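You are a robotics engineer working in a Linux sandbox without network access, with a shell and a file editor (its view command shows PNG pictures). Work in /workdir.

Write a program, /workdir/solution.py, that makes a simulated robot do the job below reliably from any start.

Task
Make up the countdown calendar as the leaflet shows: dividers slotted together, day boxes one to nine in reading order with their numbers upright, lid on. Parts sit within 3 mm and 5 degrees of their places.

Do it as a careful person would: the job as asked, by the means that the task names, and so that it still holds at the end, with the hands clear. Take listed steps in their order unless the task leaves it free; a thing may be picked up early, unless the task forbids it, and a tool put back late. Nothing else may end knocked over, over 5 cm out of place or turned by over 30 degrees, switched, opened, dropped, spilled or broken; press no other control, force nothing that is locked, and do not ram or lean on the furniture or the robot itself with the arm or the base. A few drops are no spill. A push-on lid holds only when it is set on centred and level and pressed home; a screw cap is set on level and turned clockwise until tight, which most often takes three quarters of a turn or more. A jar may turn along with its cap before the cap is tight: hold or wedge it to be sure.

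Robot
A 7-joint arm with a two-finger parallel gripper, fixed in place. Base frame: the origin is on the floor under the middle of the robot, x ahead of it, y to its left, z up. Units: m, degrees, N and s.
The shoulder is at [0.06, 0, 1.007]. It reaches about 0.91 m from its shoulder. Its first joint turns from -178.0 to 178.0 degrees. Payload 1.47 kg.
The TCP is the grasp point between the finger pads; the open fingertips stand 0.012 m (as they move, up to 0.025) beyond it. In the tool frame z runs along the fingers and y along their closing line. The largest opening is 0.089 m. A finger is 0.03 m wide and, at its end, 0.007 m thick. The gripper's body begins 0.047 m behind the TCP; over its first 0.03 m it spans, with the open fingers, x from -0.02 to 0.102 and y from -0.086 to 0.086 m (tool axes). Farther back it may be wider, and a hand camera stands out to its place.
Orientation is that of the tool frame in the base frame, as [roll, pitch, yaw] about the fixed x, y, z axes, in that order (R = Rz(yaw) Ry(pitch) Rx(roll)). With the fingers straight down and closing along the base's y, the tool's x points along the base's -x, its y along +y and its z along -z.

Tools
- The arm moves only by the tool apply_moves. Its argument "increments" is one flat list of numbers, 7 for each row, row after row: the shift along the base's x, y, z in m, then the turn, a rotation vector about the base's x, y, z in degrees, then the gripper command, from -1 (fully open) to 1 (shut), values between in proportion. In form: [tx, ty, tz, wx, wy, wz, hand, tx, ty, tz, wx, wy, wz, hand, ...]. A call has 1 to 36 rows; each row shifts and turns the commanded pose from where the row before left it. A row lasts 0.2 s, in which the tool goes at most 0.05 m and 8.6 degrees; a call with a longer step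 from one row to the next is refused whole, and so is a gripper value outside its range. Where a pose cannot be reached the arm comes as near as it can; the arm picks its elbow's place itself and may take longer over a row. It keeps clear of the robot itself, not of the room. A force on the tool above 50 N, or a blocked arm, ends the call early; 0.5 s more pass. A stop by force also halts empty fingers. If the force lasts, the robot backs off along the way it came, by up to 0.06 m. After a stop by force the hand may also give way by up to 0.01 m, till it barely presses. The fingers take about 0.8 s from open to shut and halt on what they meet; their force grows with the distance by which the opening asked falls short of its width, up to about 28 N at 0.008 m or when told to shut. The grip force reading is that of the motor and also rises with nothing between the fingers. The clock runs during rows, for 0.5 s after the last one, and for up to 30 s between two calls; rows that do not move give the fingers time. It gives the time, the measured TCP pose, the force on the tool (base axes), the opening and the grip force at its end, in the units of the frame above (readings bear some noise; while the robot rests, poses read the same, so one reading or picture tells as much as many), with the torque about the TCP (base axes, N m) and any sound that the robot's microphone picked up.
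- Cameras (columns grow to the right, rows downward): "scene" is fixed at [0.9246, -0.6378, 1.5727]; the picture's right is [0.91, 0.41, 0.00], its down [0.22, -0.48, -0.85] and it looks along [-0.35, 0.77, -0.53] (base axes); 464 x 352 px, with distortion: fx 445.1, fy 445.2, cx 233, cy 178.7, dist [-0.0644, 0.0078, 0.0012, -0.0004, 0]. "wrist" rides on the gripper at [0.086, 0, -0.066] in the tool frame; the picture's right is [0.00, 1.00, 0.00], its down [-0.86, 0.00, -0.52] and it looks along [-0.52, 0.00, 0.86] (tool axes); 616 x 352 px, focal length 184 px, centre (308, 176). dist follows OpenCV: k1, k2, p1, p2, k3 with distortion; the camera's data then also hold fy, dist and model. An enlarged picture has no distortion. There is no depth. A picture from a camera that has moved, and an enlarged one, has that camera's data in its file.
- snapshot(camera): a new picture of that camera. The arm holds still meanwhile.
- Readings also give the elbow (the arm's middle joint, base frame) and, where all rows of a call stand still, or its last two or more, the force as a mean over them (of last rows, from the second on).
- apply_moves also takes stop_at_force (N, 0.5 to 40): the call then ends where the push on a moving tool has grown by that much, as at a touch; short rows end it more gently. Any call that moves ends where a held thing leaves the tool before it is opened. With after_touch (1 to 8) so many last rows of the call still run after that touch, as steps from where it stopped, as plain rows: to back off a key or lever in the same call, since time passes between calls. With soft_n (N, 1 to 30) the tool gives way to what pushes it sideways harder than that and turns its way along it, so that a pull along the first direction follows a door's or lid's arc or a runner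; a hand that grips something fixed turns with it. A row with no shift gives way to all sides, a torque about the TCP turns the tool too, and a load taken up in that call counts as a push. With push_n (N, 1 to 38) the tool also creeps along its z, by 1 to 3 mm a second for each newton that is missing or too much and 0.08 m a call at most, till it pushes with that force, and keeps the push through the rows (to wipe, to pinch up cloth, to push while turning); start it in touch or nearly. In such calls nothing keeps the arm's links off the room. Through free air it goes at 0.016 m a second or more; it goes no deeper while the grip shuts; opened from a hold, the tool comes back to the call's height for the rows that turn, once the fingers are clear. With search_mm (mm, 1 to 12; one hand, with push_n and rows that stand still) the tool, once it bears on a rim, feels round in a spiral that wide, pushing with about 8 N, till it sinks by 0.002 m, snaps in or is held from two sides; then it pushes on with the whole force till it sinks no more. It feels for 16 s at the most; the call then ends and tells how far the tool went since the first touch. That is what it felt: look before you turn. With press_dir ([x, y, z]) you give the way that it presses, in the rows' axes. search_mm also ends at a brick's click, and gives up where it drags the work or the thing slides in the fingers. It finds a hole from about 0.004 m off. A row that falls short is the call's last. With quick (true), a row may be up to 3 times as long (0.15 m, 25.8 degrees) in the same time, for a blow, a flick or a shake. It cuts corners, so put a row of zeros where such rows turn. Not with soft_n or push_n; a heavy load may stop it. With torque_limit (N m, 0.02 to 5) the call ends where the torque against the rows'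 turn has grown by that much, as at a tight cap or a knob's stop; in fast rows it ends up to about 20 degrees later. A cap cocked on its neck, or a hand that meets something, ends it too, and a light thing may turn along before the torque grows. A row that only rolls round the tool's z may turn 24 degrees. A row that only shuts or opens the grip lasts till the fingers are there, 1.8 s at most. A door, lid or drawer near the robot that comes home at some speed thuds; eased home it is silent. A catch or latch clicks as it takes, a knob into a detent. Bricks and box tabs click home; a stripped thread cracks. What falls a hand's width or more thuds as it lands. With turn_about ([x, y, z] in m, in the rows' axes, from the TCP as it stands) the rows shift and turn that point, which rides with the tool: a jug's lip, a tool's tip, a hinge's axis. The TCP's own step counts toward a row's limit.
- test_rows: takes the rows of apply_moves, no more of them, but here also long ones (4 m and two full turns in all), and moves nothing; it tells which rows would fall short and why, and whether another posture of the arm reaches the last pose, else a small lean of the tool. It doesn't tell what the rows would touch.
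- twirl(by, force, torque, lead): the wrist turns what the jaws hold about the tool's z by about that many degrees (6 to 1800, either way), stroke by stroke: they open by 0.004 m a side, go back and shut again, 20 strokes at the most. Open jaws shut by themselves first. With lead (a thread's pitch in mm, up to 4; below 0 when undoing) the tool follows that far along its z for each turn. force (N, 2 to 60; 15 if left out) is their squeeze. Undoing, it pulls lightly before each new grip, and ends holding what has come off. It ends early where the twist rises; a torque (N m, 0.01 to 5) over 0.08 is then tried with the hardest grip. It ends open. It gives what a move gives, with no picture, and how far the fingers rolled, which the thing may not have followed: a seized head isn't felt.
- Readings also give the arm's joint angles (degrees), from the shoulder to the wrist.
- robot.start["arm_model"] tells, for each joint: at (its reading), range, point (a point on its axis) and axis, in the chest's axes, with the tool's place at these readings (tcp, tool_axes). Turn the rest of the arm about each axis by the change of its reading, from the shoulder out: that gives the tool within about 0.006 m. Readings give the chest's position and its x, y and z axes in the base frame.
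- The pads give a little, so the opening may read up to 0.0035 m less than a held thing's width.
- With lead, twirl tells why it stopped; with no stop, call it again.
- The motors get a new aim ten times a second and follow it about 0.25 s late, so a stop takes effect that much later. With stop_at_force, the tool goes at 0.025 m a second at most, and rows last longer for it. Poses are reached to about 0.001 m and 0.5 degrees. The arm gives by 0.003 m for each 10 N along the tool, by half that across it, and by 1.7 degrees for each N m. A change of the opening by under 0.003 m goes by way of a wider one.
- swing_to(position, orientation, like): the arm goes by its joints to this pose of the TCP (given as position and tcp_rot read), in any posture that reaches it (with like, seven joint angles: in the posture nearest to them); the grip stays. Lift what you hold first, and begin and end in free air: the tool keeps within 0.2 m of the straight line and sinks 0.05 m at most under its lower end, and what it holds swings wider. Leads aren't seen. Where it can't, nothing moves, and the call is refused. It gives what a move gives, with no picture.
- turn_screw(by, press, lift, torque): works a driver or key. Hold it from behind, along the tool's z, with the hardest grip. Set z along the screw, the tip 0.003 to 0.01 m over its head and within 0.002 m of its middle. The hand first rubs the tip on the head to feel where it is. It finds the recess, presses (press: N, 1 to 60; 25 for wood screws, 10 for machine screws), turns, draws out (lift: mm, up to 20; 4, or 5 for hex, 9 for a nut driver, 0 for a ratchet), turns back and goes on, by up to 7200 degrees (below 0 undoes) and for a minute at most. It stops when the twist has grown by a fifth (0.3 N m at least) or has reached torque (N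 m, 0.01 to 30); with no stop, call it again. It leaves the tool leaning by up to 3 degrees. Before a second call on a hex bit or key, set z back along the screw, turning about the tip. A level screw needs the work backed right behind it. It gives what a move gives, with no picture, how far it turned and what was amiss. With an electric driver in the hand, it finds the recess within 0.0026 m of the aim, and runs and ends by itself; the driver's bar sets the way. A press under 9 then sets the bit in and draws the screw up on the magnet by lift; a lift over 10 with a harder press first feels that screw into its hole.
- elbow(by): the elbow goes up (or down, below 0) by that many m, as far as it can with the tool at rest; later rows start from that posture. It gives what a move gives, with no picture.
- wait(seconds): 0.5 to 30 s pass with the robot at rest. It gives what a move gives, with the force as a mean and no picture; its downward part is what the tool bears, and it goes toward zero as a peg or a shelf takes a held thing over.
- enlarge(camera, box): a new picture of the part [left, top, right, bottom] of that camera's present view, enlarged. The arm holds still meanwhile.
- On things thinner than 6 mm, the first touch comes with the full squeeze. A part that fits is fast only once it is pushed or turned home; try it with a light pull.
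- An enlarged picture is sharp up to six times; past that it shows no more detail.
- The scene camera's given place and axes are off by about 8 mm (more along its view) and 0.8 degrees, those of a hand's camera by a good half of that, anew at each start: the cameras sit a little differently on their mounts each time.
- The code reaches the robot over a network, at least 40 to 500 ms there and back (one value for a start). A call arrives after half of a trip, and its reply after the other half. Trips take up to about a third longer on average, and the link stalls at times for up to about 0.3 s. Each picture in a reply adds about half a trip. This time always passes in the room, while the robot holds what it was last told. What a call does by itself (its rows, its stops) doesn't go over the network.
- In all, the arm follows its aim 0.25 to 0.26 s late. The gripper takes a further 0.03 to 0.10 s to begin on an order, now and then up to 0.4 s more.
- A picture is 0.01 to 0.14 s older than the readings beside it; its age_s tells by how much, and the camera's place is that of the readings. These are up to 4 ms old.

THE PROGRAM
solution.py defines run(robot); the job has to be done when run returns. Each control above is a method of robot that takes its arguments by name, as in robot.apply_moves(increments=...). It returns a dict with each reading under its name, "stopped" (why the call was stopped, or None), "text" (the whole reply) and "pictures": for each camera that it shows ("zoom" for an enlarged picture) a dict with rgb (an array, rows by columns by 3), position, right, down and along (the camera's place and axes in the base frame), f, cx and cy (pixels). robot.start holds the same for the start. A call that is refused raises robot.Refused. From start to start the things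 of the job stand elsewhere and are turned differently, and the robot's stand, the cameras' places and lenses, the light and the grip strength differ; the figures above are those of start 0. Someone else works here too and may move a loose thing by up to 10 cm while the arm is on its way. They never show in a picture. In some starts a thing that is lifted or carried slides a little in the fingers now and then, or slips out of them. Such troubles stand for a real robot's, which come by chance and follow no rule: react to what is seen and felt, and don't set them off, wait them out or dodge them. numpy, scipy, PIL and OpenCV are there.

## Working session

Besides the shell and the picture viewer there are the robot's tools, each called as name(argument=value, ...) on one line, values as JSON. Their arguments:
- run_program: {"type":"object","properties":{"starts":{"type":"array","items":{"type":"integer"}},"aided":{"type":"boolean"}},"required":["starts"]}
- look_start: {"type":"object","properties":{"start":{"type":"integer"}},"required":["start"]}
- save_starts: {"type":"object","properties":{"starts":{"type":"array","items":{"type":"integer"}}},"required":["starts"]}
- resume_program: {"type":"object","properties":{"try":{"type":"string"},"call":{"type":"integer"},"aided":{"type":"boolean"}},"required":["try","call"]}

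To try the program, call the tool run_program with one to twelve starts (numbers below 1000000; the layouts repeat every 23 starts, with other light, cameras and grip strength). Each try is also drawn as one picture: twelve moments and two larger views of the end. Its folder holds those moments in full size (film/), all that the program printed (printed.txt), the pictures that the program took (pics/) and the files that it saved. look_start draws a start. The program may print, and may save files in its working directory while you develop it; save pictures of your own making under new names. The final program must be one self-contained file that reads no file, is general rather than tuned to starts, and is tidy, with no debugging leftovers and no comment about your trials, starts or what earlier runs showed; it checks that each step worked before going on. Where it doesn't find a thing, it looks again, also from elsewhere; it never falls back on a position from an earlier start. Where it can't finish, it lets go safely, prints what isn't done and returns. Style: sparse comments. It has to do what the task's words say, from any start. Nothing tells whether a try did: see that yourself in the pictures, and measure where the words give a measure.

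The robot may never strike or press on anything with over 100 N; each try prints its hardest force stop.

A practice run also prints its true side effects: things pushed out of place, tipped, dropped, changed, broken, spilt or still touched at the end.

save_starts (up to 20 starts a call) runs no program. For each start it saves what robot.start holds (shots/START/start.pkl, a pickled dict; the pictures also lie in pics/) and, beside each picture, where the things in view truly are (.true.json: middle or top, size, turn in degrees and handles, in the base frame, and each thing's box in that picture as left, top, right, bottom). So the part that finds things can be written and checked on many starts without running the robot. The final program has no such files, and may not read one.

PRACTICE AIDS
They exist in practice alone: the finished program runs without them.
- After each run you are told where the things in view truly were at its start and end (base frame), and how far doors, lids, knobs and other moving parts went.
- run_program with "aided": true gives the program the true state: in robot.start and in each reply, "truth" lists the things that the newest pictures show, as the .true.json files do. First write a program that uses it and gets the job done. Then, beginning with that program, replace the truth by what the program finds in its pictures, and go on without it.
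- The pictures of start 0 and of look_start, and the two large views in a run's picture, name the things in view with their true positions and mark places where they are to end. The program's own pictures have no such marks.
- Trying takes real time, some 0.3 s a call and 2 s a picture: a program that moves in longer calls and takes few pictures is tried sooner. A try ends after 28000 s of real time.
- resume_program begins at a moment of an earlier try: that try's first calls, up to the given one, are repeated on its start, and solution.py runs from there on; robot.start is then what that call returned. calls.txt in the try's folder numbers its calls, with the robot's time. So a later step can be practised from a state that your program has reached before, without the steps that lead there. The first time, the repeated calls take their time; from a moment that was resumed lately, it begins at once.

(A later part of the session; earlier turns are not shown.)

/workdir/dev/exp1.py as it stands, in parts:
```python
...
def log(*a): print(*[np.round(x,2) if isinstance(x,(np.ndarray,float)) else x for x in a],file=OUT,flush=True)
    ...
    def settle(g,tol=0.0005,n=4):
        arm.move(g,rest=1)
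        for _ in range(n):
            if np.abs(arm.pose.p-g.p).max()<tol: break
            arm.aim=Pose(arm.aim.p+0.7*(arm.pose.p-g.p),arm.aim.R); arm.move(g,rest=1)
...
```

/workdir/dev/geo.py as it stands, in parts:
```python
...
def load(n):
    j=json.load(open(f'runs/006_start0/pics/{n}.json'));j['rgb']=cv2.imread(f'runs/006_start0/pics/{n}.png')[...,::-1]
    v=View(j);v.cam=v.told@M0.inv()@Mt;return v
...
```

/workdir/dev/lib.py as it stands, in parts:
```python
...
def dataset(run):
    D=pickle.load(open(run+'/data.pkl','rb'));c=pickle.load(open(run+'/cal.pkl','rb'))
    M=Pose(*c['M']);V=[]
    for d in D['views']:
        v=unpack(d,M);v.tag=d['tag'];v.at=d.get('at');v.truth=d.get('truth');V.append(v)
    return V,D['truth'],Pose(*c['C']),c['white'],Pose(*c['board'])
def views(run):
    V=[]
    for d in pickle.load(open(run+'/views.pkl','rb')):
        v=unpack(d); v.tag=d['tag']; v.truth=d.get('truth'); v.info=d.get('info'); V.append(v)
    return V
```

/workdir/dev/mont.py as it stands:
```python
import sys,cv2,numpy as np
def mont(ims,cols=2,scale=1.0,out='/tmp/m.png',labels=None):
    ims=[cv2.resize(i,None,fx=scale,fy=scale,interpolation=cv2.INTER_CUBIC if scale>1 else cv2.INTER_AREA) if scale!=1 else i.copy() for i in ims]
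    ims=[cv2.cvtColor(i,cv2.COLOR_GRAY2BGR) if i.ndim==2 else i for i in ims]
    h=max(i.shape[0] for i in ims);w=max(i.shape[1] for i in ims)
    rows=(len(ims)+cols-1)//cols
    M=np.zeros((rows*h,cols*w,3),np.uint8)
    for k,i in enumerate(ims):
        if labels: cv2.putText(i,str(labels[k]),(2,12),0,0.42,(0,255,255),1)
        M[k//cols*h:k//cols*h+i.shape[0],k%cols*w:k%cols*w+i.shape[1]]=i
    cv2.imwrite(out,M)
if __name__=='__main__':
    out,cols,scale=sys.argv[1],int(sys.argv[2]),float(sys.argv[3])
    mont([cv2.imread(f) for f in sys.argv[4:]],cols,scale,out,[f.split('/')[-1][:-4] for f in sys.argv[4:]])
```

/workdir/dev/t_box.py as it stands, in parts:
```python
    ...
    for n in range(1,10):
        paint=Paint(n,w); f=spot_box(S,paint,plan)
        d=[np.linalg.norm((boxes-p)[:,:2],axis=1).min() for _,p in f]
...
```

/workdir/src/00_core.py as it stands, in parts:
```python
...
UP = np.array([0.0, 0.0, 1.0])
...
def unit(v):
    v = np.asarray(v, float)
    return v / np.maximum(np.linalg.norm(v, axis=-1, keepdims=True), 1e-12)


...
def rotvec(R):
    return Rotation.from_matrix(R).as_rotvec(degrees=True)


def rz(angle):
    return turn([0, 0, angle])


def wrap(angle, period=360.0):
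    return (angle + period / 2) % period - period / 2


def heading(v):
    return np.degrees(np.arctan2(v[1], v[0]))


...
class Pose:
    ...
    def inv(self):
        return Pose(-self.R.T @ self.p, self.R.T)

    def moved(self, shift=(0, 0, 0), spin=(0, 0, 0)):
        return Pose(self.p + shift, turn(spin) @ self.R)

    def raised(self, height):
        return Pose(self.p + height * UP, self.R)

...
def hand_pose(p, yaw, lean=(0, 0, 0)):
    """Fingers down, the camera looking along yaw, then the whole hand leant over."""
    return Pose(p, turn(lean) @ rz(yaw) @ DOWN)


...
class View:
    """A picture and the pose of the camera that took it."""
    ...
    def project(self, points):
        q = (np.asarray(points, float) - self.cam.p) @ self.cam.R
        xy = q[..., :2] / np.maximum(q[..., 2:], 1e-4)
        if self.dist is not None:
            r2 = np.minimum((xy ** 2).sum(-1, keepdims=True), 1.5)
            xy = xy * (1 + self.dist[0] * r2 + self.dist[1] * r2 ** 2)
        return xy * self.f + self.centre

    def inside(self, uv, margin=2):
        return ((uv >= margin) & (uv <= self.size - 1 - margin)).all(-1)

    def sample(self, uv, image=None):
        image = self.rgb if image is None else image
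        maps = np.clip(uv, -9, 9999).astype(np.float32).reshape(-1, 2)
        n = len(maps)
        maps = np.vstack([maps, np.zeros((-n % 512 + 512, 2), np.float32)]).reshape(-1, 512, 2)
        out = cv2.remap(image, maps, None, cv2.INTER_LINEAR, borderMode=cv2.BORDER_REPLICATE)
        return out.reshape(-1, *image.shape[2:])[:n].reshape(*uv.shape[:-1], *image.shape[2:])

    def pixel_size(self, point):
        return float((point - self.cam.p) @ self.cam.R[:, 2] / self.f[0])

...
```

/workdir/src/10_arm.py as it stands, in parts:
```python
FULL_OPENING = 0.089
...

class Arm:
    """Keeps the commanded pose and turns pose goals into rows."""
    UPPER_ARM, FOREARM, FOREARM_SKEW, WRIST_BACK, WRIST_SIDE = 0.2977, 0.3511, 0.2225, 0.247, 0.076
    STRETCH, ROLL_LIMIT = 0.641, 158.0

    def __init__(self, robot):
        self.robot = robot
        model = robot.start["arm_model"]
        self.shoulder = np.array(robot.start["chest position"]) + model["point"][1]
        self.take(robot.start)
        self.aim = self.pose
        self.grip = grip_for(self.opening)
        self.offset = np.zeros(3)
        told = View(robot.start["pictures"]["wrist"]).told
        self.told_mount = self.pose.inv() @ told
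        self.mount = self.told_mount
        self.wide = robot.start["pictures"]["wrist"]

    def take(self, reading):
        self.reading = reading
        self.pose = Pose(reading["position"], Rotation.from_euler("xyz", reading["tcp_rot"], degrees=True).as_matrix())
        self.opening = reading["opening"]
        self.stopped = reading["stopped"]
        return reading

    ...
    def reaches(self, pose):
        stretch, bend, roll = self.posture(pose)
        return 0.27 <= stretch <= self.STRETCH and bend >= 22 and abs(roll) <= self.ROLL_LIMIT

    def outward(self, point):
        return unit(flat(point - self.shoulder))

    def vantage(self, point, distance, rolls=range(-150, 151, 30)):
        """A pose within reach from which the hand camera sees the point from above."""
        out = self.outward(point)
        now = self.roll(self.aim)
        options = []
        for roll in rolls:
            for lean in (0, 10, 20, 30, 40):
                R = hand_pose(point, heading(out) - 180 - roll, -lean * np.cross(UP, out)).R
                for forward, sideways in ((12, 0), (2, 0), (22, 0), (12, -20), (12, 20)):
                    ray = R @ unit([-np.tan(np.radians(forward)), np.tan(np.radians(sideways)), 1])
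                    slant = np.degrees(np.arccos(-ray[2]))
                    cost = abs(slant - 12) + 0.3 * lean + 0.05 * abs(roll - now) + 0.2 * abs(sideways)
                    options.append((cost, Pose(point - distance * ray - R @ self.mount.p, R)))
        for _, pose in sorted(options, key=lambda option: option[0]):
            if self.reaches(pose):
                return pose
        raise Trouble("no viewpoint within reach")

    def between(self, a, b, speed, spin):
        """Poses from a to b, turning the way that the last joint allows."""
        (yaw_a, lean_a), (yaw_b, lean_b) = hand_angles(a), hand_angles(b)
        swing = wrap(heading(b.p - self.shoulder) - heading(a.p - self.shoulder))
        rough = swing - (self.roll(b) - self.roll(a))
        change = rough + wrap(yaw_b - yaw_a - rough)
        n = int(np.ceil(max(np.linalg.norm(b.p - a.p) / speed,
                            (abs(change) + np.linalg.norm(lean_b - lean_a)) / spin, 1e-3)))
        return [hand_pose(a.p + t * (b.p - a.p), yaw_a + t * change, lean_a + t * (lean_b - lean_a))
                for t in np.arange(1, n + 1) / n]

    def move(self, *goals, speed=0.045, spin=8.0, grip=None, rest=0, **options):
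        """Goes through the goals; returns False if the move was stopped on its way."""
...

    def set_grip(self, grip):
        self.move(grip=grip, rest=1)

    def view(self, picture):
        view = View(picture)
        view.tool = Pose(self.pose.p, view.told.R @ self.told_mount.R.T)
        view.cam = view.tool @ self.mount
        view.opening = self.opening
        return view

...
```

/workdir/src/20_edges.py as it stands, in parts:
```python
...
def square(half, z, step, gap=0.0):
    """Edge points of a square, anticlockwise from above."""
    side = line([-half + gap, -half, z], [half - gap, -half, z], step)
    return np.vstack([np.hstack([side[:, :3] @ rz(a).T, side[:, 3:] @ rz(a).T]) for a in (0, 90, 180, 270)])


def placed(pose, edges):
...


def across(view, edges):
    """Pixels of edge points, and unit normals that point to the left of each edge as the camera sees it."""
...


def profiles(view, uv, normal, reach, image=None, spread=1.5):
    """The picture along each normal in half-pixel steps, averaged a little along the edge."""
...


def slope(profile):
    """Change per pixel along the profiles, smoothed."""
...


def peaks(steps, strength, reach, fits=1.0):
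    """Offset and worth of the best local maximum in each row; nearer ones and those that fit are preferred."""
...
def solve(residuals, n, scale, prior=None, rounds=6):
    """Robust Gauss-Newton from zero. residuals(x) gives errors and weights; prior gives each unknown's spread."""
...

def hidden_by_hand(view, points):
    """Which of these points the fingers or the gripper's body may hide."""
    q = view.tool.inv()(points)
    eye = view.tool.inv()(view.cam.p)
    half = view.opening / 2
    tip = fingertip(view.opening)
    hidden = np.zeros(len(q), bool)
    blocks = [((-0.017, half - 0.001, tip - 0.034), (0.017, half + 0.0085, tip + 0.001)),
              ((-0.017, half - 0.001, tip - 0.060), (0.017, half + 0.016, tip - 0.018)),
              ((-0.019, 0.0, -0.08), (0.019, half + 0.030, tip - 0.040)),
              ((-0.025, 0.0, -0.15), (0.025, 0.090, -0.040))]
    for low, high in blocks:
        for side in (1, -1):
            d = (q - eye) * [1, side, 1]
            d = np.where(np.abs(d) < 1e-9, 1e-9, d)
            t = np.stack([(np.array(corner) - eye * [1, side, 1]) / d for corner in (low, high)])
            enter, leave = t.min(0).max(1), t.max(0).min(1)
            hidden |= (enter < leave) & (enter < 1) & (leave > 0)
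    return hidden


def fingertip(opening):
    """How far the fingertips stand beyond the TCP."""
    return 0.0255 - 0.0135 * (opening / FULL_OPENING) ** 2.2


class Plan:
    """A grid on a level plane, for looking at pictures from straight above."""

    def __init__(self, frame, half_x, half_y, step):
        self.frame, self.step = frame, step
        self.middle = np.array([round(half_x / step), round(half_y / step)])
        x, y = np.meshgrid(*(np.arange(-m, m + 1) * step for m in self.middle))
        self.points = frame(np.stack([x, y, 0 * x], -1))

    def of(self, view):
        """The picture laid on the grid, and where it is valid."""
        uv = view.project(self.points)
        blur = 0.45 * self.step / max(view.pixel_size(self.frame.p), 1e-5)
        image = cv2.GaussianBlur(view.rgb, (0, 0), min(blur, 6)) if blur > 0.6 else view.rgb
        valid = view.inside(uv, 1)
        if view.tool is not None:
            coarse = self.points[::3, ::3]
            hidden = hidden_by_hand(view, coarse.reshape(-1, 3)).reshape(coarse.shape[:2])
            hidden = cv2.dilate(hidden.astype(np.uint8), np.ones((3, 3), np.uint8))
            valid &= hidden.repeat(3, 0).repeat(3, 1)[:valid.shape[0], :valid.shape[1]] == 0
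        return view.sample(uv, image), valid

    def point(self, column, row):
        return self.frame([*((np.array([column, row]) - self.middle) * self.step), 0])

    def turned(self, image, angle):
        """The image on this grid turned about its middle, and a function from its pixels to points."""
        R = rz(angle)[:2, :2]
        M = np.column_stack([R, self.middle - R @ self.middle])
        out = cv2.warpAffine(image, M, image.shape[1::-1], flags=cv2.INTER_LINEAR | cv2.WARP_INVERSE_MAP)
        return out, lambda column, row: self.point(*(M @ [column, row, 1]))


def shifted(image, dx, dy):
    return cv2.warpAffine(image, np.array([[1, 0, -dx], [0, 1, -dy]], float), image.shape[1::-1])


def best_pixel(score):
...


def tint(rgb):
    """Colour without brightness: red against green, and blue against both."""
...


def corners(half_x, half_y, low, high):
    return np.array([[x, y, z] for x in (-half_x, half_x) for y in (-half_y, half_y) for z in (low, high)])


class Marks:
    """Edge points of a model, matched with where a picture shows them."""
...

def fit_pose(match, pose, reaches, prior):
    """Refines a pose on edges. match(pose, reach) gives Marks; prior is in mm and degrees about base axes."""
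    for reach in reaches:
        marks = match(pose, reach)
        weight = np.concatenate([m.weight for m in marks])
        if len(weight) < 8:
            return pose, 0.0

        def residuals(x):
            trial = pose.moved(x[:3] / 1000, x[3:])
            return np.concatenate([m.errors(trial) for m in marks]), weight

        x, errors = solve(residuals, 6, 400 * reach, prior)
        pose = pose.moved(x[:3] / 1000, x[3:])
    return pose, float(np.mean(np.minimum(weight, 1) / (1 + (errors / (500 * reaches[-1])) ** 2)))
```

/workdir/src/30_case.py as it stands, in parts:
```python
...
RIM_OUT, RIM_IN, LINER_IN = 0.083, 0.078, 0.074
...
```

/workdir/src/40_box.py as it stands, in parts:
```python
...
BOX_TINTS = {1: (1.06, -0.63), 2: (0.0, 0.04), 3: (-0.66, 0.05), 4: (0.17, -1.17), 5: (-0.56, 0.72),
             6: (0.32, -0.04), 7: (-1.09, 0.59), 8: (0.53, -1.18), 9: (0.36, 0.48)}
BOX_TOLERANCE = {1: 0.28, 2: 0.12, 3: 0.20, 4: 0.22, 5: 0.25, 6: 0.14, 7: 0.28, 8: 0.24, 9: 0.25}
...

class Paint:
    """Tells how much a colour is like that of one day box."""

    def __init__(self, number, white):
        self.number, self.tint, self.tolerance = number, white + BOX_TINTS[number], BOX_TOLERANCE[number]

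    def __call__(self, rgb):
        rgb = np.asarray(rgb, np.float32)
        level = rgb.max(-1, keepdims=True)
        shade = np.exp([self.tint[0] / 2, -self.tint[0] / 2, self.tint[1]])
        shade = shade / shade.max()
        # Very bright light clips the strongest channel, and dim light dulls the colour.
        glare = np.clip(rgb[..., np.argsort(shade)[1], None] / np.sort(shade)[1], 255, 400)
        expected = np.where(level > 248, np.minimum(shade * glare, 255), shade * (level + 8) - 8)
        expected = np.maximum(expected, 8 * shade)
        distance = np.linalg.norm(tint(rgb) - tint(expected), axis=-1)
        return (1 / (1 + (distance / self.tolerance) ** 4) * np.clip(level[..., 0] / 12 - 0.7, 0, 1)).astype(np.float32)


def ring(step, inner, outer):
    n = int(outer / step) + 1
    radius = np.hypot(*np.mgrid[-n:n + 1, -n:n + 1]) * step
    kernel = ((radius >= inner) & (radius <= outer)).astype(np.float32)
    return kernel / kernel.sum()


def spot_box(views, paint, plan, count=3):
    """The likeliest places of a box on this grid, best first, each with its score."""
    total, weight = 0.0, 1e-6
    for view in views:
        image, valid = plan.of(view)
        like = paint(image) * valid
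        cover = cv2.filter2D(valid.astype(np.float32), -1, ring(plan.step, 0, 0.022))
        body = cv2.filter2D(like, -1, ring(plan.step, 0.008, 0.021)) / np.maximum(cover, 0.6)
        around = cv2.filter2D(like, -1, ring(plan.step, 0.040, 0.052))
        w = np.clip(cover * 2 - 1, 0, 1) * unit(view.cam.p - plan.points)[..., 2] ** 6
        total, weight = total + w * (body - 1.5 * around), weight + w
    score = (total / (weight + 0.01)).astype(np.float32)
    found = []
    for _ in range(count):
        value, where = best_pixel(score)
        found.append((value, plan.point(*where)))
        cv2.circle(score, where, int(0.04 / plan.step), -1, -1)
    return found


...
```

View /tmp/m.png

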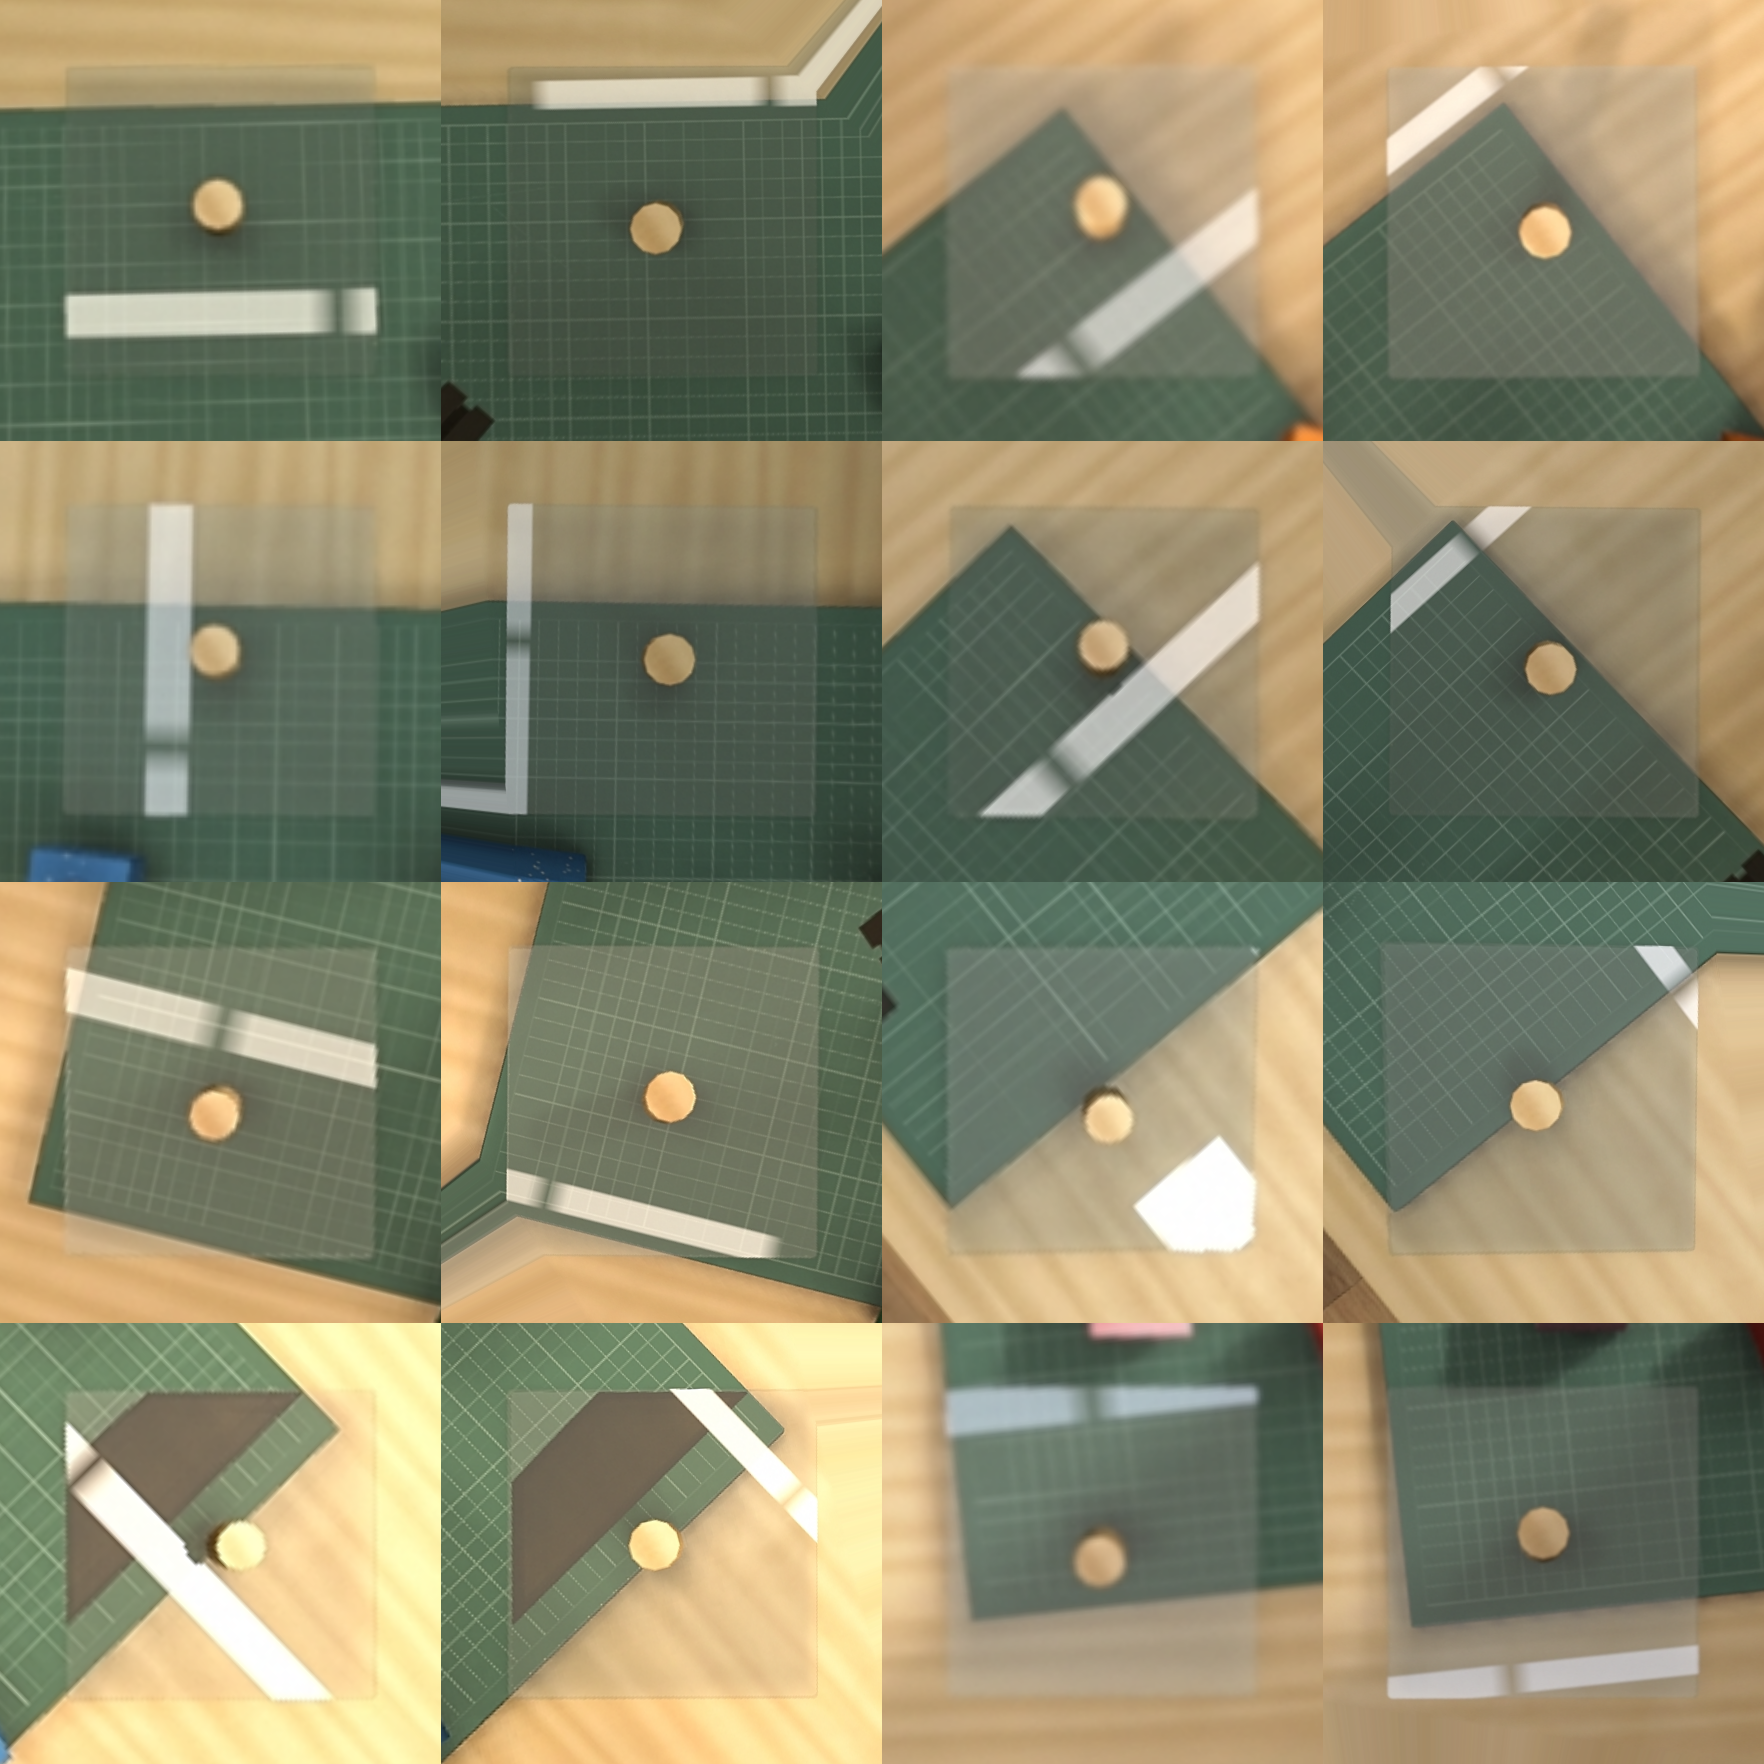

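```bash
cd /workdir; python3 - <<'E'
s=open('src/20_edges.py').read()
a=s.index('def fit_pose')
s=s[:a]+'''def fit_pose(match, pose, reaches, prior, axes=np.eye(3)):
    """Refines a pose on edges. match(pose, reach) gives Marks; prior is in mm and degrees about the axes."""
    for reach in reaches:
        marks = match(pose, reach)
        weight = np.concatenate([m.weight for m in marks])
        if len(weight) < 8:
            return pose, 0.0

        def changed(x):
            return pose.moved(axes @ x[:3] / 1000, axes @ x[3:])

        def residuals(x):
            trial = changed(x)
            return np.concatenate([m.errors(trial) for m in marks]), weight

        x, errors = solve(residuals, 6, 400 * reach, prior)
        pose = changed(x)
    return pose, float(np.mean(np.minimum(weight, 1) / (1 + (errors / (500 * reaches[-1])) ** 2)))
'''
s=s.replace('''def corners(''','''class Paint:
    """Tells how much a colour is like that of one part."""

    def __init__(self, tint, tolerance):
        self.tint, self.tolerance = np.asarray(tint), tolerance

    def __call__(self, rgb):
        rgb = np.asarray(rgb, np.float32)
        level = rgb.max(-1, keepdims=True)
        shade = np.exp([self.tint[0] / 2, -self.tint[0] / 2, self.tint[1]])
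        shade = shade / shade.max()
        # Very bright light clips the strongest channel, and dim light dulls the colour.
        glare = np.clip(rgb[..., np.argsort(shade)[1], None] / np.sort(shade)[1], 255, 400)
        expected = np.where(level > 248, np.minimum(shade * glare, 255), shade * (level + 8) - 8)
        expected = np.maximum(expected, 8 * shade)
        distance = np.linalg.norm(tint(rgb) - tint(expected), axis=-1)
        return (1 / (1 + (distance / self.tolerance) ** 4) * np.clip(level[..., 0] / 12 - 0.7, 0, 1)).astype(np.float32)


def ring(step, inner, outer):
    n = int(outer / step) + 1
    radius = np.hypot(*np.mgrid[-n:n + 1, -n:n + 1]) * step
    kernel = ((radius >= inner) & (radius <= outer)).astype(np.float32)
    return kernel / kernel.sum()


def corners(''')
open('src/20_edges.py','w').write(s)
s=open('src/40_box.py').read()
a=s.index('class Paint'); b=s.index('def spot_box')
s=s[:a]+'''class BoxPaint(Paint):
    def __init__(self, number, white):
        super().__init__(white + BOX_TINTS[number], BOX_TOLERANCE[number])
        self.number = number


'''+s[b:]
open('src/40_box.py','w').write(s)
E
sed -i 's/Paint(n,w)/BoxPaint(n,w)/' dev/t_box.py
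cat > src/50_card.py <<'E'


# A divider's frame lies in the middle of its top edge, with x along it. The rack's lies level with the top edges.
CARD_HALF, CARD_THICK, CARD_HEIGHT = 0.077, 0.002, 0.034
CARD_TINTS = {"brown": (0.23, -0.40), "grey": (0.0, 0.03)}
RACK_HALF, RACK_TOP, RACK_RAILS = (0.066, 0.076), 0.040, 0.020
RACK_SLOTS = (-0.06, -0.02, 0.02, 0.06)


def card_paint(kind, white):
    return Paint(white + CARD_TINTS[kind], 0.16)


def ridge_of(image, width):
    """How much each pixel stands out from those this many rows above and below it."""
    image = image.astype(np.float32)
    above, below = (np.linalg.norm(image - shifted(image, 0, s * width), axis=-1) for s in (1, -1))
    return np.minimum(above, below) / np.sqrt(image.mean(-1) + 20)


def spot_rack(view, board, white, avoid):
    """The rack is a patch of bare wood on the green board, crossed by thin bright lines."""
    plan = Plan(board.raised(RACK_RAILS), 0.46, 0.24, 0.002)
    image, valid = plan.of(view)
    bare = np.clip((tint(image) - white)[..., 0] / 0.12 + 1.3, 0, 1)
    valid &= np.abs(avoid.inv()(plan.points)[..., :2]).max(-1) > RIM_OUT + 0.005
    layers = np.dstack([(bare - 0.5) * valid, np.log(image[..., 2] + 10)]).astype(np.float32)
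    found = []
    for angle in range(0, 180, 3):
        both, point = plan.turned(layers, angle)
        wood, light = both[..., 0], both[..., 1]
        inner = cv2.blur(wood, (61, 69))
        sides = [shifted(cv2.blur(wood, (9, 69)), s * 40, 0) for s in (1, -1)]
        ends = [shifted(cv2.blur(wood, (61, 5)), 0, s * 42) for s in (1, -1)]
        lines = cv2.blur(np.clip(2 * light - shifted(light, 0, 3) - shifted(light, 0, -3), -0.3, 1), (65, 1))
        lines = cv2.dilate(lines, np.ones((69, 1), np.uint8))
        value, where = best_pixel(inner - (sum(sides) + np.minimum(*ends)) / 3 + 0.5 * lines)
        found.append((value, angle, point(*where)))
    value, angle, middle = max(found, key=lambda f: f[0])
    return value, Pose(middle, board.R @ rz(wrap(angle, 180))).raised(RACK_TOP - RACK_RAILS)


def fit_rack(view, rack, white):
    """The rack's pose from the dividers in it, and the kind of divider in each slot."""
    plan = Plan(rack, 0.11, 0.10, 0.0005)
    image, valid = plan.of(view)
    like = {kind: card_paint(kind, white)(image) * valid for kind in CARD_TINTS}
    ridge = np.clip(ridge_of(image, 5) / 3, 0, 1)
    layers = np.dstack([ridge * like["grey"], ridge * like["brown"]]).astype(np.float32)
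    rows = [int(y / plan.step) for y in RACK_SLOTS]
    found = []
    for angle in np.arange(-6, 6.1, 0.5):
        both, point = plan.turned(layers, angle)
        line_worth = cv2.blur(both, (309, 1)).max(-1)
        value, where = best_pixel(sum(shifted(line_worth, 0, row) for row in rows)[170:-170, 190:-190])
        found.append((value, angle, point(where[0] + 190, where[1] + 170)))
    value, angle, middle = max(found, key=lambda f: f[0])
    rack = Pose(middle, rack.R @ rz(angle))
    kinds = []
    for y in RACK_SLOTS:
        x = np.r_[-0.074:-0.067:8j, 0.067:0.074:8j, -0.02:0.02:8j]
        colours = view.sample(view.project(rack(np.column_stack([x, y + 0 * x, 0 * x]))))
        shares = {kind: np.mean(card_paint(kind, white)(colours)) for kind in CARD_TINTS}
        kind = max(shares, key=shares.get)
        kinds.append(kind if shares[kind] > 0.4 else None)
    return rack, kinds, value
E
cat > src/55_lid.py <<'E'


# The lid's frame lies in the middle of the plate's top.
LID_HALF, LID_THICK, LID_KNOB_RADIUS, LID_KNOB_HEIGHT = 0.077, 0.003, 0.0113, 0.022


def richness(rgb, white):
    """How far a colour is from grey; the clear lid lessens that."""
    return np.log(np.linalg.norm(tint(rgb) - white, axis=-1) + 0.08)


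def spot_lid(view, near, half_x, half_y, white):
    """Looks for a dulled square with a bright knob in its middle. Returns a score and a pose."""
    step = 0.002
    plan = Plan(near, half_x + 0.115, half_y + 0.115, step)
    image, valid = plan.of(view)
    rich = cv2.medianBlur(richness(image, white).astype(np.float32), 3)
    top, top_valid = Plan(near.raised(LID_KNOB_HEIGHT), half_x + 0.115, half_y + 0.115, step).of(view)
    light = np.log(top[..., 0] + 10) * Paint(white + (0.13, -0.33), 0.3)(top) ** 0.1
    knob = cv2.filter2D(light, -1, ring(step, 0, 0.009)) - cv2.filter2D(light, -1, ring(step, 0.013, 0.018))
    knob = cv2.dilate(np.clip(knob, -0.2, 0.3) * top_valid, np.ones((3, 3), np.uint8))
    layers = np.dstack([rich, valid, knob]).astype(np.float32)
    side, length = LID_HALF / step, int(0.144 / step) | 1
    best = (-1.0, near)
    for angle in range(0, 90, 3):
        turned, point = plan.turned(layers, angle)
        rich, ok = turned[..., 0], cv2.erode(turned[..., 1], np.ones((5, 5), np.uint8)) > 0.99
        sides = []
        for dx, dy in ((1, 0), (0, 1)):
            change = shifted(rich, 2 * dx, 2 * dy) - shifted(rich, -2 * dx, -2 * dy)
            for s in (1, -1):
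                edge = np.where(ok, np.clip(s * change, -0.15, 0.25), 0.02).astype(np.float32)
                sides.append(shifted(cv2.blur(edge, (1, length) if dx else (length, 1)), s * side * dx, s * side * dy))
        sides = np.sort(sides, 0)
        value, where = best_pixel((sides[0] + 2 * sides[1] + sides[2] + sides[3]) / 5 + 0.5 * turned[..., 2])
        if value > best[0]:
            best = (value, Pose(point(*where), near.R @ rz(angle)))
    return best


def lid_marks(view, lid, reach, white):
    model = square(LID_HALF, -LID_THICK / 3, 0.002, 0.004)
    edges = placed(lid, model)
    uv, normal = across(view, edges)
    ok = view.inside(uv, 4) & ~hidden_by_hand(view, edges[:, :3])
    model, uv, normal = model[ok], uv[ok], normal[ok]
    if not ok.any():
        return Marks(view, model[:, :3], uv, normal, np.zeros(0))
    if not hasattr(view, "plain"):
        view.plain = cv2.medianBlur(view.rgb, 5)
    pixels = max(reach / view.pixel_size(lid.p), 1.5)
    steps, profile = profiles(view, uv, normal, pixels + 5, view.plain, spread=3)
    rich = richness(profile, white)
    wide = np.pad(rich, ((0, 0), (7, 7)), mode="edge")
    lasting = np.clip((wide[:, :-14] - wide[:, 14:]) / 0.12, 0, 1)
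    contrast = np.linalg.norm(slope(profile), axis=-1) / np.sqrt(profile.mean(-1) + 20)
    offset, height = peaks(steps, contrast, pixels, lasting)
    return Marks(view, model[:, :3], uv + offset[:, None] * normal, normal, np.clip(height / 0.15, 0, 1))


def fit_lid(views, lid, white, prior=(4, 4, 3, 3, 3, 2), reaches=(0.005, 0.003, 0.002, 0.0012, 0.001), **options):
    return fit_pose(lambda pose, reach: [lid_marks(v, pose, reach, white) for v in views], lid, reaches, prior, **options)
E
cat > dev/t_rack.py <<'E'
from lib import *
import time
for run in sys.argv[1:]:
    V,T,C,w,B=dataset(run)
    S=[v for v in V if v.tag=='survey']
    D=[t for t in T if t['name']=='divider']; R=Pose([*np.mean([t['centre'] for t in D],0)[:2],0.788],rz(D[0]['yaw']))
    t0=time.time()
    B=Pose([*B.p[:2],0.748],B.R)
    f=[spot_rack(v,B,w,C) for v in S]; sc,r=max(f,key=lambda f:f[0])
    v=[v for v in V if v.tag=='rack'][0]
    r2,kinds,val=fit_rack(v,r,w)
    print(run[9:],np.array([x[0] for x in f]),R.inv()(r.p)*1e3,round(wrap(r.yaw-R.yaw),1),'|',R.inv()(r2.p)*1e3,round(wrap(r2.yaw-R.yaw),1),kinds,round(val,2),round(time.time()-t0,1))
    t=[t for t in T if t['name']=='calendar lid'][0]; L=Pose([*t['centre'][:2],0.751],rz(t['yaw']))
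    t0=time.time()
    f=[spot_lid(v,B.raised(0.003),0.45,0.2,w) for v in S]; sc,l=max(f,key=lambda f:f[0])
    v=[v for v in V if v.tag=='lid'][0]
    sc2,l2=spot_lid(v,l,0.02,0.02,w); l3,sup=fit_lid([v],l2,w)
    print('    lid',np.array([x[0] for x in f]),L.inv()(l.p)*1e3,round(wrap(l.yaw-L.yaw,90),1),'|',round(sc2,2),L.inv()(l3.p)*1e3,round(wrap(l3.yaw-L.yaw,90),1),'tilt',round(l3.tilt,1),t['tilt'],round(sup,2),round(time.time()-t0,1))
E
python3 dev/t_rack.py runs/010_*
```

```text
start1 [1.41 1.38 1.17] [-1.45 -9.2   0.  ] 1.0 | [ 0.05 -0.2   0.  ] -0.0 ['grey', 'brown', 'grey', 'brown'] 3.54 5.3
    lid [0.31 0.36 0.35] [ 0.15 -1.9   0.  ] 2.0 | 0.36 [ 0.23 -0.04  2.7 ] 0.2 tilt 0.5 0 0.84 7.1
start11 [1.38 1.34 1.14] [ -0.84 -11.77   0.  ] -0.0 | [ 0.16 -0.27  0.  ] -0.0 ['grey', 'brown', 'grey', 'brown'] 3.59 4.9
    lid [0.26 0.39 0.39] [ 0.24 -0.79  0.  ] -0.0 | 0.39 [-0.58  0.38  1.47] 0.4 tilt 1.9 0 0.81 7.2
start12 [1.38 1.36 1.15] [-1.88 -9.72  0.  ] -1.0 | [-0.38 -0.22  0.  ] 0.0 ['grey', 'brown', 'grey', 'brown'] 3.76 4.4
    lid [0.28 0.38 0.38] [0.68 0.12 0.  ] -2.0 | 0.37 [-0.26  0.83  2.89] -0.5 tilt 0.3 0 0.89 6.9
start15 [1.41 1.41 1.16] [-2.93 -7.57  0.  ] 0.0 | [0.07 0.43 0.  ] 0.0 ['grey', 'brown', 'grey', 'brown'] 3.6 4.3
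    lid [0.29 0.38 0.37] [-1.11 -2.12  0.  ] -1.0 | 0.37 [0.61 0.18 2.39] -0.5 tilt 0.2 0 0.9 6.3
start17 [1.41 1.36 1.14] [ -1.64 -10.11   0.  ] 1.0 | [ 0.36 -0.11  0.  ] -0.0 ['grey', 'brown', 'grey', 'brown'] 3.47 4.1
    lid [0.3  0.36 0.35] [ 1.44 -0.66  0.  ] -1.0 | 0.36 [-0.14  0.68  2.65] -0.6 tilt 1.0 0 0.84 6.3
start3 [1.41 1.38 1.18] [-1.71 -8.22  0.  ] 1.0 | [-0.21 -0.22  0.  ] -0.0 ['grey', 'brown', 'grey', 'brown'] 3.69 4.2
    lid [0.27 0.29 0.28] [-4.79  2.76  0.  ] -8.0 | 0.4 [0.08 0.15 2.39] -0.1 tilt 4.0 4 0.86 6.6
start6 [1.42 1.39 1.32] [-2.75 -8.55  0.  ] -1.0 | [-0.25  0.45  0.  ] 0.0 ['grey', 'brown', 'grey', 'brown'] 3.15 4.6
    lid [0.27 0.34 0.34] [-1.82  1.08  0.  ] 1.0 | 0.31 [ 0.71 -0.08  1.99] 0.2 tilt 0.4 0 0.58 6.3
start8 [1.39 1.37 1.15] [  0.33 -10.18   0.  ] 1.0 | [ 0.83 -0.68  0.  ] -0.0 ['grey', 'brown', 'grey', 'brown'] 3.23 3.9
    lid [0.28 0.33 0.3 ] [4.07 3.49 0.  ] 1.0 | 0.4 [0.1  0.02 2.91] 0.2 tilt 0.5 0 0.74 6.3
```

```bash
cd /workdir; cat dev/t_case.py; python3 - <<'E'
import pickle
s=pickle.load(open('shots/3/start.pkl','rb'))
print(s.keys()); print({k:(v if k!='rgb' else v.shape) for k,v in s['pictures']['wrist'].items()})
E
cat runs/013_start17/calls.txt | sed -n '30,45p' | cut -c1-200; ls -la --time-style=full-iso runs/013_start17/pics | sed -n '4p;$p'
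```

```text
from lib import *
import time;FI=[]
sh=np.array([.06,0,1.007])
if 'scene' in sys.argv:
  for s in range(32):
    st=pickle.load(open(f'shots/{s}/start.pkl','rb'))
    T=json.load(open(f'shots/{s}/pics/000_scene.true.json'))['things']+json.load(open(f'shots/{s}/pics/000_wrist.true.json'))['things']
    B=[t for t in T if t['name']=='project board']
    b,val=find_board([View(st['pictures']['scene']),View(st['pictures']['wrist'])],0.75,sh)
    print(s,round(val,2),*((np.round((b.p-B[0]['centre'])[:2]*1e3),round(wrap(b.yaw-B[0]['yaw']))) if B else (b.p,round(b.yaw))),end=' | ')
else:
  for run in sys.argv[1:]:
    t0=time.time()
    D=pickle.load(open(run+'/data.pkl','rb')); M0=Pose(*D['mount'])
    S=[unpack(d,M0) for d in D['views'] if d['tag']=='survey'];V=[unpack(d,M0) for d in D['views'] if d['tag']=='cal']
    t=[t for t in D['truth'] if t['name']=='calendar case'][0]
    b,val=find_board(S,0.75,sh)
    sc,c=spot_case(S[1],b.raised(0.062),0.17,range(0,90,3),np.arange(-0.04,0.041,0.01))
    e0=(c.p-[*t['centre'][:2],.81])*1e3
    M,C,med=calibrate(V+S,M0,c)
    for v in S: v.cam=v.tool@M
    w=rim_white(V,C); votes=label_votes(S+V,C,w)
    print(run[5:],'board',round(val,2),'spot',round(sc,2),e0.round(),'mount',M.p*1e3,'case err',(C.p-[*t['centre'][:2],.81])*1e3,round(wrap(C.yaw-t['yaw']),1),'med',round(med,2),'white',w,[v if v is None else round(v,2) for v in votes],[round(fit_case(v,C)[1],2) for v in V],round(time.time()-t0,1))
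    pickle.dump(dict(M=(M.p,M.R),C=(C.p,C.R),white=w,board=(b.p,b.R)),open(run+'/cal.pkl','wb'))
    F=[unpack(d,M) for d in D['views'] if d['tag']=='finger'][0]
    Y,Z=np.meshgrid(np.arange(-20,20,.1),np.arange(32,-8,-.1))
    im=F.sample(F.project(F.tool(np.stack([0*Y+15,Y,Z],-1)*1e-3)))
    g=np.log(im.sum(-1)+30)
    row=np.abs(np.gradient(cv2.GaussianBlur(g,(0,0),1.5)[110:170].mean(0)));col=np.abs(np.gradient(cv2.GaussianBlur(g,(0,0),1.5)[:,np.r_[150:175,225:250]].mean(1)))
    l,r=Y[0,100+np.argmax(row[100:160])],Y[0,240+np.argmax(row[240:300])]
    print('      finger y',round((l+r)/2,2),'half',round((r-l)/2,2),'tip',round(Z[np.argmax(col[:120]),0],2))
    FI.append(bgr(im*1.5))
if 'scene' not in sys.argv: mont(FI,4,0.7)
dict_keys(['stopped', 'text', 'clock', 'position', 'tcp_rot', 'contact_force', 'ft_torque', 'opening', 'gripper_force', 'joint angles', 'elbow', 'chest position', 'chest axes', 'pictures', 'arm_model'])
{'position': array([0.1466, 0.284 , 1.1173]), 'right': array([-5.e-04,  1.e+00,  6.e-04]), 'down': array([8.562e-01, 2.000e-04, 5.167e-01]), 'along': array([ 5.167e-01,  8.000e-04, -8.562e-01]), 'f': 183.9, 'cx': 308.0, 'cy': 176.0, 'age_s': 0.046, 'rgb': (352, 616, 3)}
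30 54.2 s apply_moves
31 55.4 s apply_moves
32 55.7 s enlarge
33 57.1 s wait
34 59.1 s apply_moves
35 60.4 s apply_moves
36 61.6 s apply_moves
37 63.0 s apply_moves
38 64.2 s apply_moves
39 64.6 s enlarge
40 66.0 s wait
41 67.6 s apply_moves
42 69.2 s apply_moves
43 69.5 s enlarge
44 70.9 s wait
45 73.3 s apply_moves
-rw-r--r-- 1 agent agent    274 1970-01-01 00:00:00.000000000 +0000 000_scene.json
-rw-r--r-- 1 agent agent 330116 1970-01-01 00:00:00.000000000 +0000 469_wrist.png
```

```bash
cd /workdir; ls runs/013_start17 runs/013_start17/film; python3 - <<'E'
s=open('src/55_lid.py').read()
s=s.replace("0.077, 0.003, 0.0113, 0.022","0.077, 0.005, 0.0113, 0.020").replace("square(LID_HALF, -LID_THICK / 3,","square(LID_HALF, -0.0005,")
open('src/55_lid.py','w').write(s)
s=open('src/50_card.py').read()
s=s.replace("[170:-170, 190:-190])","[150:-150, 180:-180])").replace("where[0] + 190, where[1] + 170","where[0] + 180, where[1] + 150")
s+='''

def edge_strip(view, card, x, y):
    """The picture on the plane of a divider's top edge: one row for each y, one column for each x."""
    grid = np.stack([*np.meshgrid(x, y), np.zeros((len(y), len(x)))], -1)
    uv = view.project(card(grid))
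    return view.sample(uv), view.inside(uv, 1)


def card_line(view, card, reach, paint):
    """Marks on the middle line of a divider's top edge."""
    step = 0.00025
    x, y = np.arange(-0.073, 0.073, 0.0005), np.arange(-reach - 0.003, reach + 0.003, step)
    strip, valid = edge_strip(view, card, x, y)
    worth = cv2.blur((np.clip(ridge_of(strip, 9) / 2, 0, 1) * paint(strip) * valid).astype(np.float32), (17, 9))
    worth = worth[12:-12, 4::8]
    model = np.column_stack([x[4::8], np.zeros((worth.shape[1], 2))])
    _, normal = across(view, placed(card, np.hstack([model, np.tile([1, 0, 0], (len(model), 1))])))
    found = card(model + y[12 + worth.argmax(0), None] * [0, 1, 0])
    ok = view.inside(view.project(found)) & ~hidden_by_hand(view, found)
    return Marks(view, model[ok], view.project(found)[ok], normal[ok], np.clip(worth.max(0) / 0.5, 0, 1)[ok])


def card_end(view, card, side, reach, paint):
    """A mark on one end of a divider's top edge."""
    step = 0.0001
    x = side * np.arange(CARD_HALF - reach - 0.003, CARD_HALF + reach + 0.003, step)
    strip, valid = edge_strip(view, card, x, np.array([-0.0027, -0.0022, -0.0004, 0, 0.0004, 0.0022, 0.0027]))
    middle, beside = strip[2:5].mean(0), strip[[0, 1, 5, 6]].mean(0)
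    width = int(np.clip(1.5 * view.pixel_size(card([side * CARD_HALF, 0, 0])) / step, 5, 14))

    def change(values, n):
        kernel = np.r_[np.ones(n), 0, -np.ones(n)] / n
        return np.linalg.norm([np.convolve(channel, kernel, "same") for channel in values.T], axis=0)

    inside = np.convolve(paint(middle), np.r_[np.zeros(24), np.ones(21)] / 21, "same")
    strength = np.minimum(change(middle, width), change(middle - beside, width)) / np.sqrt(middle.mean() + 20)
    worth = (strength * inside * valid.all(0))[30:-30] * np.exp(-0.7 * ((side * x[30:-30] - CARD_HALF) / reach) ** 2)
    model = np.array([[side * CARD_HALF, 0, 0]])
    uv = view.project(card([[x[30 + worth.argmax()], 0, 0]]))
    normal = unit(view.project(card(model * 1.001)) - view.project(card(model)))
    return Marks(view, model, uv, normal, 8 * np.clip([worth.max() / 0.8], 0, 1) ** 2)


def fit_card(view, card, paint):
    """A divider that stands in the rack or the case, seen from within its own plane."""
    level = 0.01, 0.01, 0.01
    card, _ = fit_pose(lambda pose, reach: [card_line(view, pose, reach, paint)], card,
                       (0.006, 0.003, 0.0015), (0.01, 5, *level, 3), card.R)

    def match(pose, reach):
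        return [card_line(view, pose, 0.0015, paint)] + [card_end(view, pose, side, reach, paint) for side in (1, -1)]

    return fit_pose(match, card, (0.008, 0.003, 0.0015), (5, 1, *level, 1), card.R)
'''
open('src/50_card.py','w').write(s)

s=open('src/20_edges.py').read()
a=s.index('def hidden_by_hand'); b=s.index('class Plan')
s=s[:a]+s[b:]
open('src/20_edges.py','w').write(s)

s=open('src/10_arm.py').read()
s=s.replace('''class Arm:''','''def fingertip(opening):
    """How far the fingertips stand beyond the TCP."""
    return 0.0255 - 0.0135 * (opening / FULL_OPENING) ** 2.2


def hand_blocks(opening):
    """One half of the gripper as blocks in the tool frame: fingertip, finger, linkage and body."""
    half, tip = opening / 2, fingertip(opening)
    return np.array([((-0.015, half, tip - 0.034), (0.015, half + 0.007, tip)),
                     ((-0.015, half, tip - 0.060), (0.015, half + 0.014, tip - 0.018)),
                     ((-0.017, 0.0, -0.08), (0.017, half + 0.028, tip - 0.041)),
                     ((-0.023, 0.0, -0.15), (0.023, 0.088, -0.041))])


def hand_points(opening):
    """Points all over the gripper and its camera, in the tool frame."""
    housings = [((0.0, 0.0, -0.10), (0.104, 0.05, -0.047)), ((-0.055, 0.0, -0.25), (0.055, 0.055, -0.085))]
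    points = []
    for (low, high), n in zip([*hand_blocks(opening), *housings], (5, 4, 4, 4, 4, 3)):
        points.append(np.stack(np.meshgrid(*np.linspace(low, high, n).T), -1).reshape(-1, 3))
    points = np.vstack(points)
    return np.vstack([points, points * [1, -1, 1]])


def hidden_by_hand(view, points):
    """Which of these points the fingers or the gripper's body may hide."""
    eye = view.tool.inv()(view.cam.p)
    rays = view.tool.inv()(points) - eye
    rays = np.where(np.abs(rays) < 1e-9, 1e-9, rays)
    hidden = np.zeros(len(rays), bool)
    for block in hand_blocks(view.opening) + np.outer([-1, 1], [0.002, 0.0013, 0.001]):
        for side in (1, -1):
            t = (block * [1, side, 1] - eye)[:, None] / rays
            enter, leave = t.min(0).max(1), t.max(0).min(1)
            hidden |= (enter < leave) & (enter < 1) & (leave > 0)
    return hidden


class Arm:''')
a=s.index('    def vantage'); b=s.index('    def between')
s=s[:a]+'''    def viewpoint(self, points, eyes, lowest):
        """A pose within reach that shows all the points from one of the eyes, each given with its cost."""
        middle = points.mean(0)
        out, now = self.outward(middle), self.roll(self.aim)
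        options = []
        for roll in range(-150, 151, 30):
            for lean in (-15, 0, 12, 24, 36, 48):
                R = hand_pose(middle, heading(out) - 180 - roll, -lean * np.cross(UP, out)).R
                for cost, eye in eyes:
                    askew = np.degrees(np.arccos(unit(middle - eye) @ R @ unit([-0.25, 0, 1])))
                    cost = cost + 0.4 * askew + 0.3 * abs(lean) + 0.04 * abs(roll - now)
                    options.append((cost, Pose(eye - R @ self.mount.p, R)))
        frame = View(self.wide)
        frame.opening = self.opening
        for _, pose in sorted(options, key=lambda option: option[0]):
            frame.tool, frame.cam = pose, pose @ self.mount
            if pose.p[2] >= lowest and self.reaches(pose) and frame.inside(frame.project(points), 4).all():
                if not hidden_by_hand(frame, points).any():
                    return pose
        return None

'''+s[b:]
s=s.replace('''    def set_grip(self''','''    def settle(self, goal, tolerance=0.0007, **options):
        """Goes to the goal, then takes out what the readings show to be left."""
        arrived = self.move(goal, rest=1, **options)
        for _ in range(2):
            error, askew = self.pose.p - goal.p, rotvec(self.pose.R @ goal.R.T)
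            if not arrived or (np.abs(error).max() < tolerance and np.abs(askew).max() < 0.35):
                break
            self.aim = goal.moved(0.75 * error, 0.75 * askew)
            arrived = self.move(goal, rest=1, **options)
        return arrived

    def load(self):
        """The steady force on the tool and the torque about the TCP."""
        readings = [self.take(self.robot.wait(seconds=0.5)) for _ in range(3)]
        return (np.mean([r[key] for r in readings], 0) for key in ("mean force", "ft_torque"))

    def set_grip(self''')
s=s.replace("        self.offset = np.zeros(3)\n","")
open('src/10_arm.py','w').write(s)
E
cat > /tmp/a.py <<'E'
import sys; sys.path.insert(0,'/workdir/dev')
from lib import *
V=views('runs/013_start17'); w=dataset('runs/010_start17')[3]
for v in V:
    if v.tag.startswith('div') and v.tag.endswith('pre'):
        t=min([t for t in v.truth if t['name']=='divider'],key=lambda t:np.linalg.norm(t['centre']-v.tool.p))
        P=Pose([*t['centre'][:2],0.788],rz(t['yaw']))
        paint=card_paint('brown' if v.tag[3] in '13' else 'grey',w)
        for d in ([0,0,0],[.004,.003,0],[-.005,-.003,0]):
            Q,s=fit_card(v,P@Pose(d,rz(d[0]*400)),paint); print(v.tag,P.inv()(Q.p)*1e3,round(wrap(Q.yaw-P.yaw),2),round(s,2),[card_end(v,Q,s,.002,paint).weight for s in (1,-1)])
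E
python3 /tmp/a.py
```

```text
runs/013_start17:
calls.txt
film
film.png
log.txt
pics
printed.txt
solution.py
views.pkl

runs/013_start17/film:
00_0s.png
01_24s.png
02_63s.png
03_86s.png
04_120s.png
05_153s.png
06_221s.png
07_282s.png
08_349s.png
09_440s.png
10_606s.png
11_680s.png
div1 pre [-0.59 -0.11 -0.  ] -0.11 0.98 [array([8.]), array([8.])]
div1 pre [-0.52 -0.11 -0.  ] -0.11 0.98 [array([8.]), array([8.])]
div1 pre [-0.52 -0.11 -0.  ] -0.1 0.98 [array([8.]), array([8.])]
div3 pre [-0.07 -0.31 -0.  ] -0.12 0.92 [array([8.]), array([8.])]
div3 pre [-0.08 -0.3  -0.  ] -0.1 0.91 [array([8.]), array([8.])]
div3 pre [-0.02 -0.29 -0.  ] -0.15 0.92 [array([8.]), array([8.])]
div0 pre [-0.   -0.69 -0.  ] -0.05 1.0 [array([8.]), array([8.])]
div0 pre [ 0.09 -0.66 -0.  ] -0.03 1.0 [array([8.]), array([8.])]
div0 pre [ 0.03 -0.68 -0.  ] -0.05 1.0 [array([8.]), array([8.])]
div2 pre [-0.07  0.08 -0.  ] 0.1 1.0 [array([8.]), array([8.])]
div2 pre [-0.1   0.09 -0.  ] 0.09 1.0 [array([8.]), array([8.])]
div2 pre [-0.1   0.08 -0.  ] 0.06 1.0 [array([8.]), array([8.])]
```

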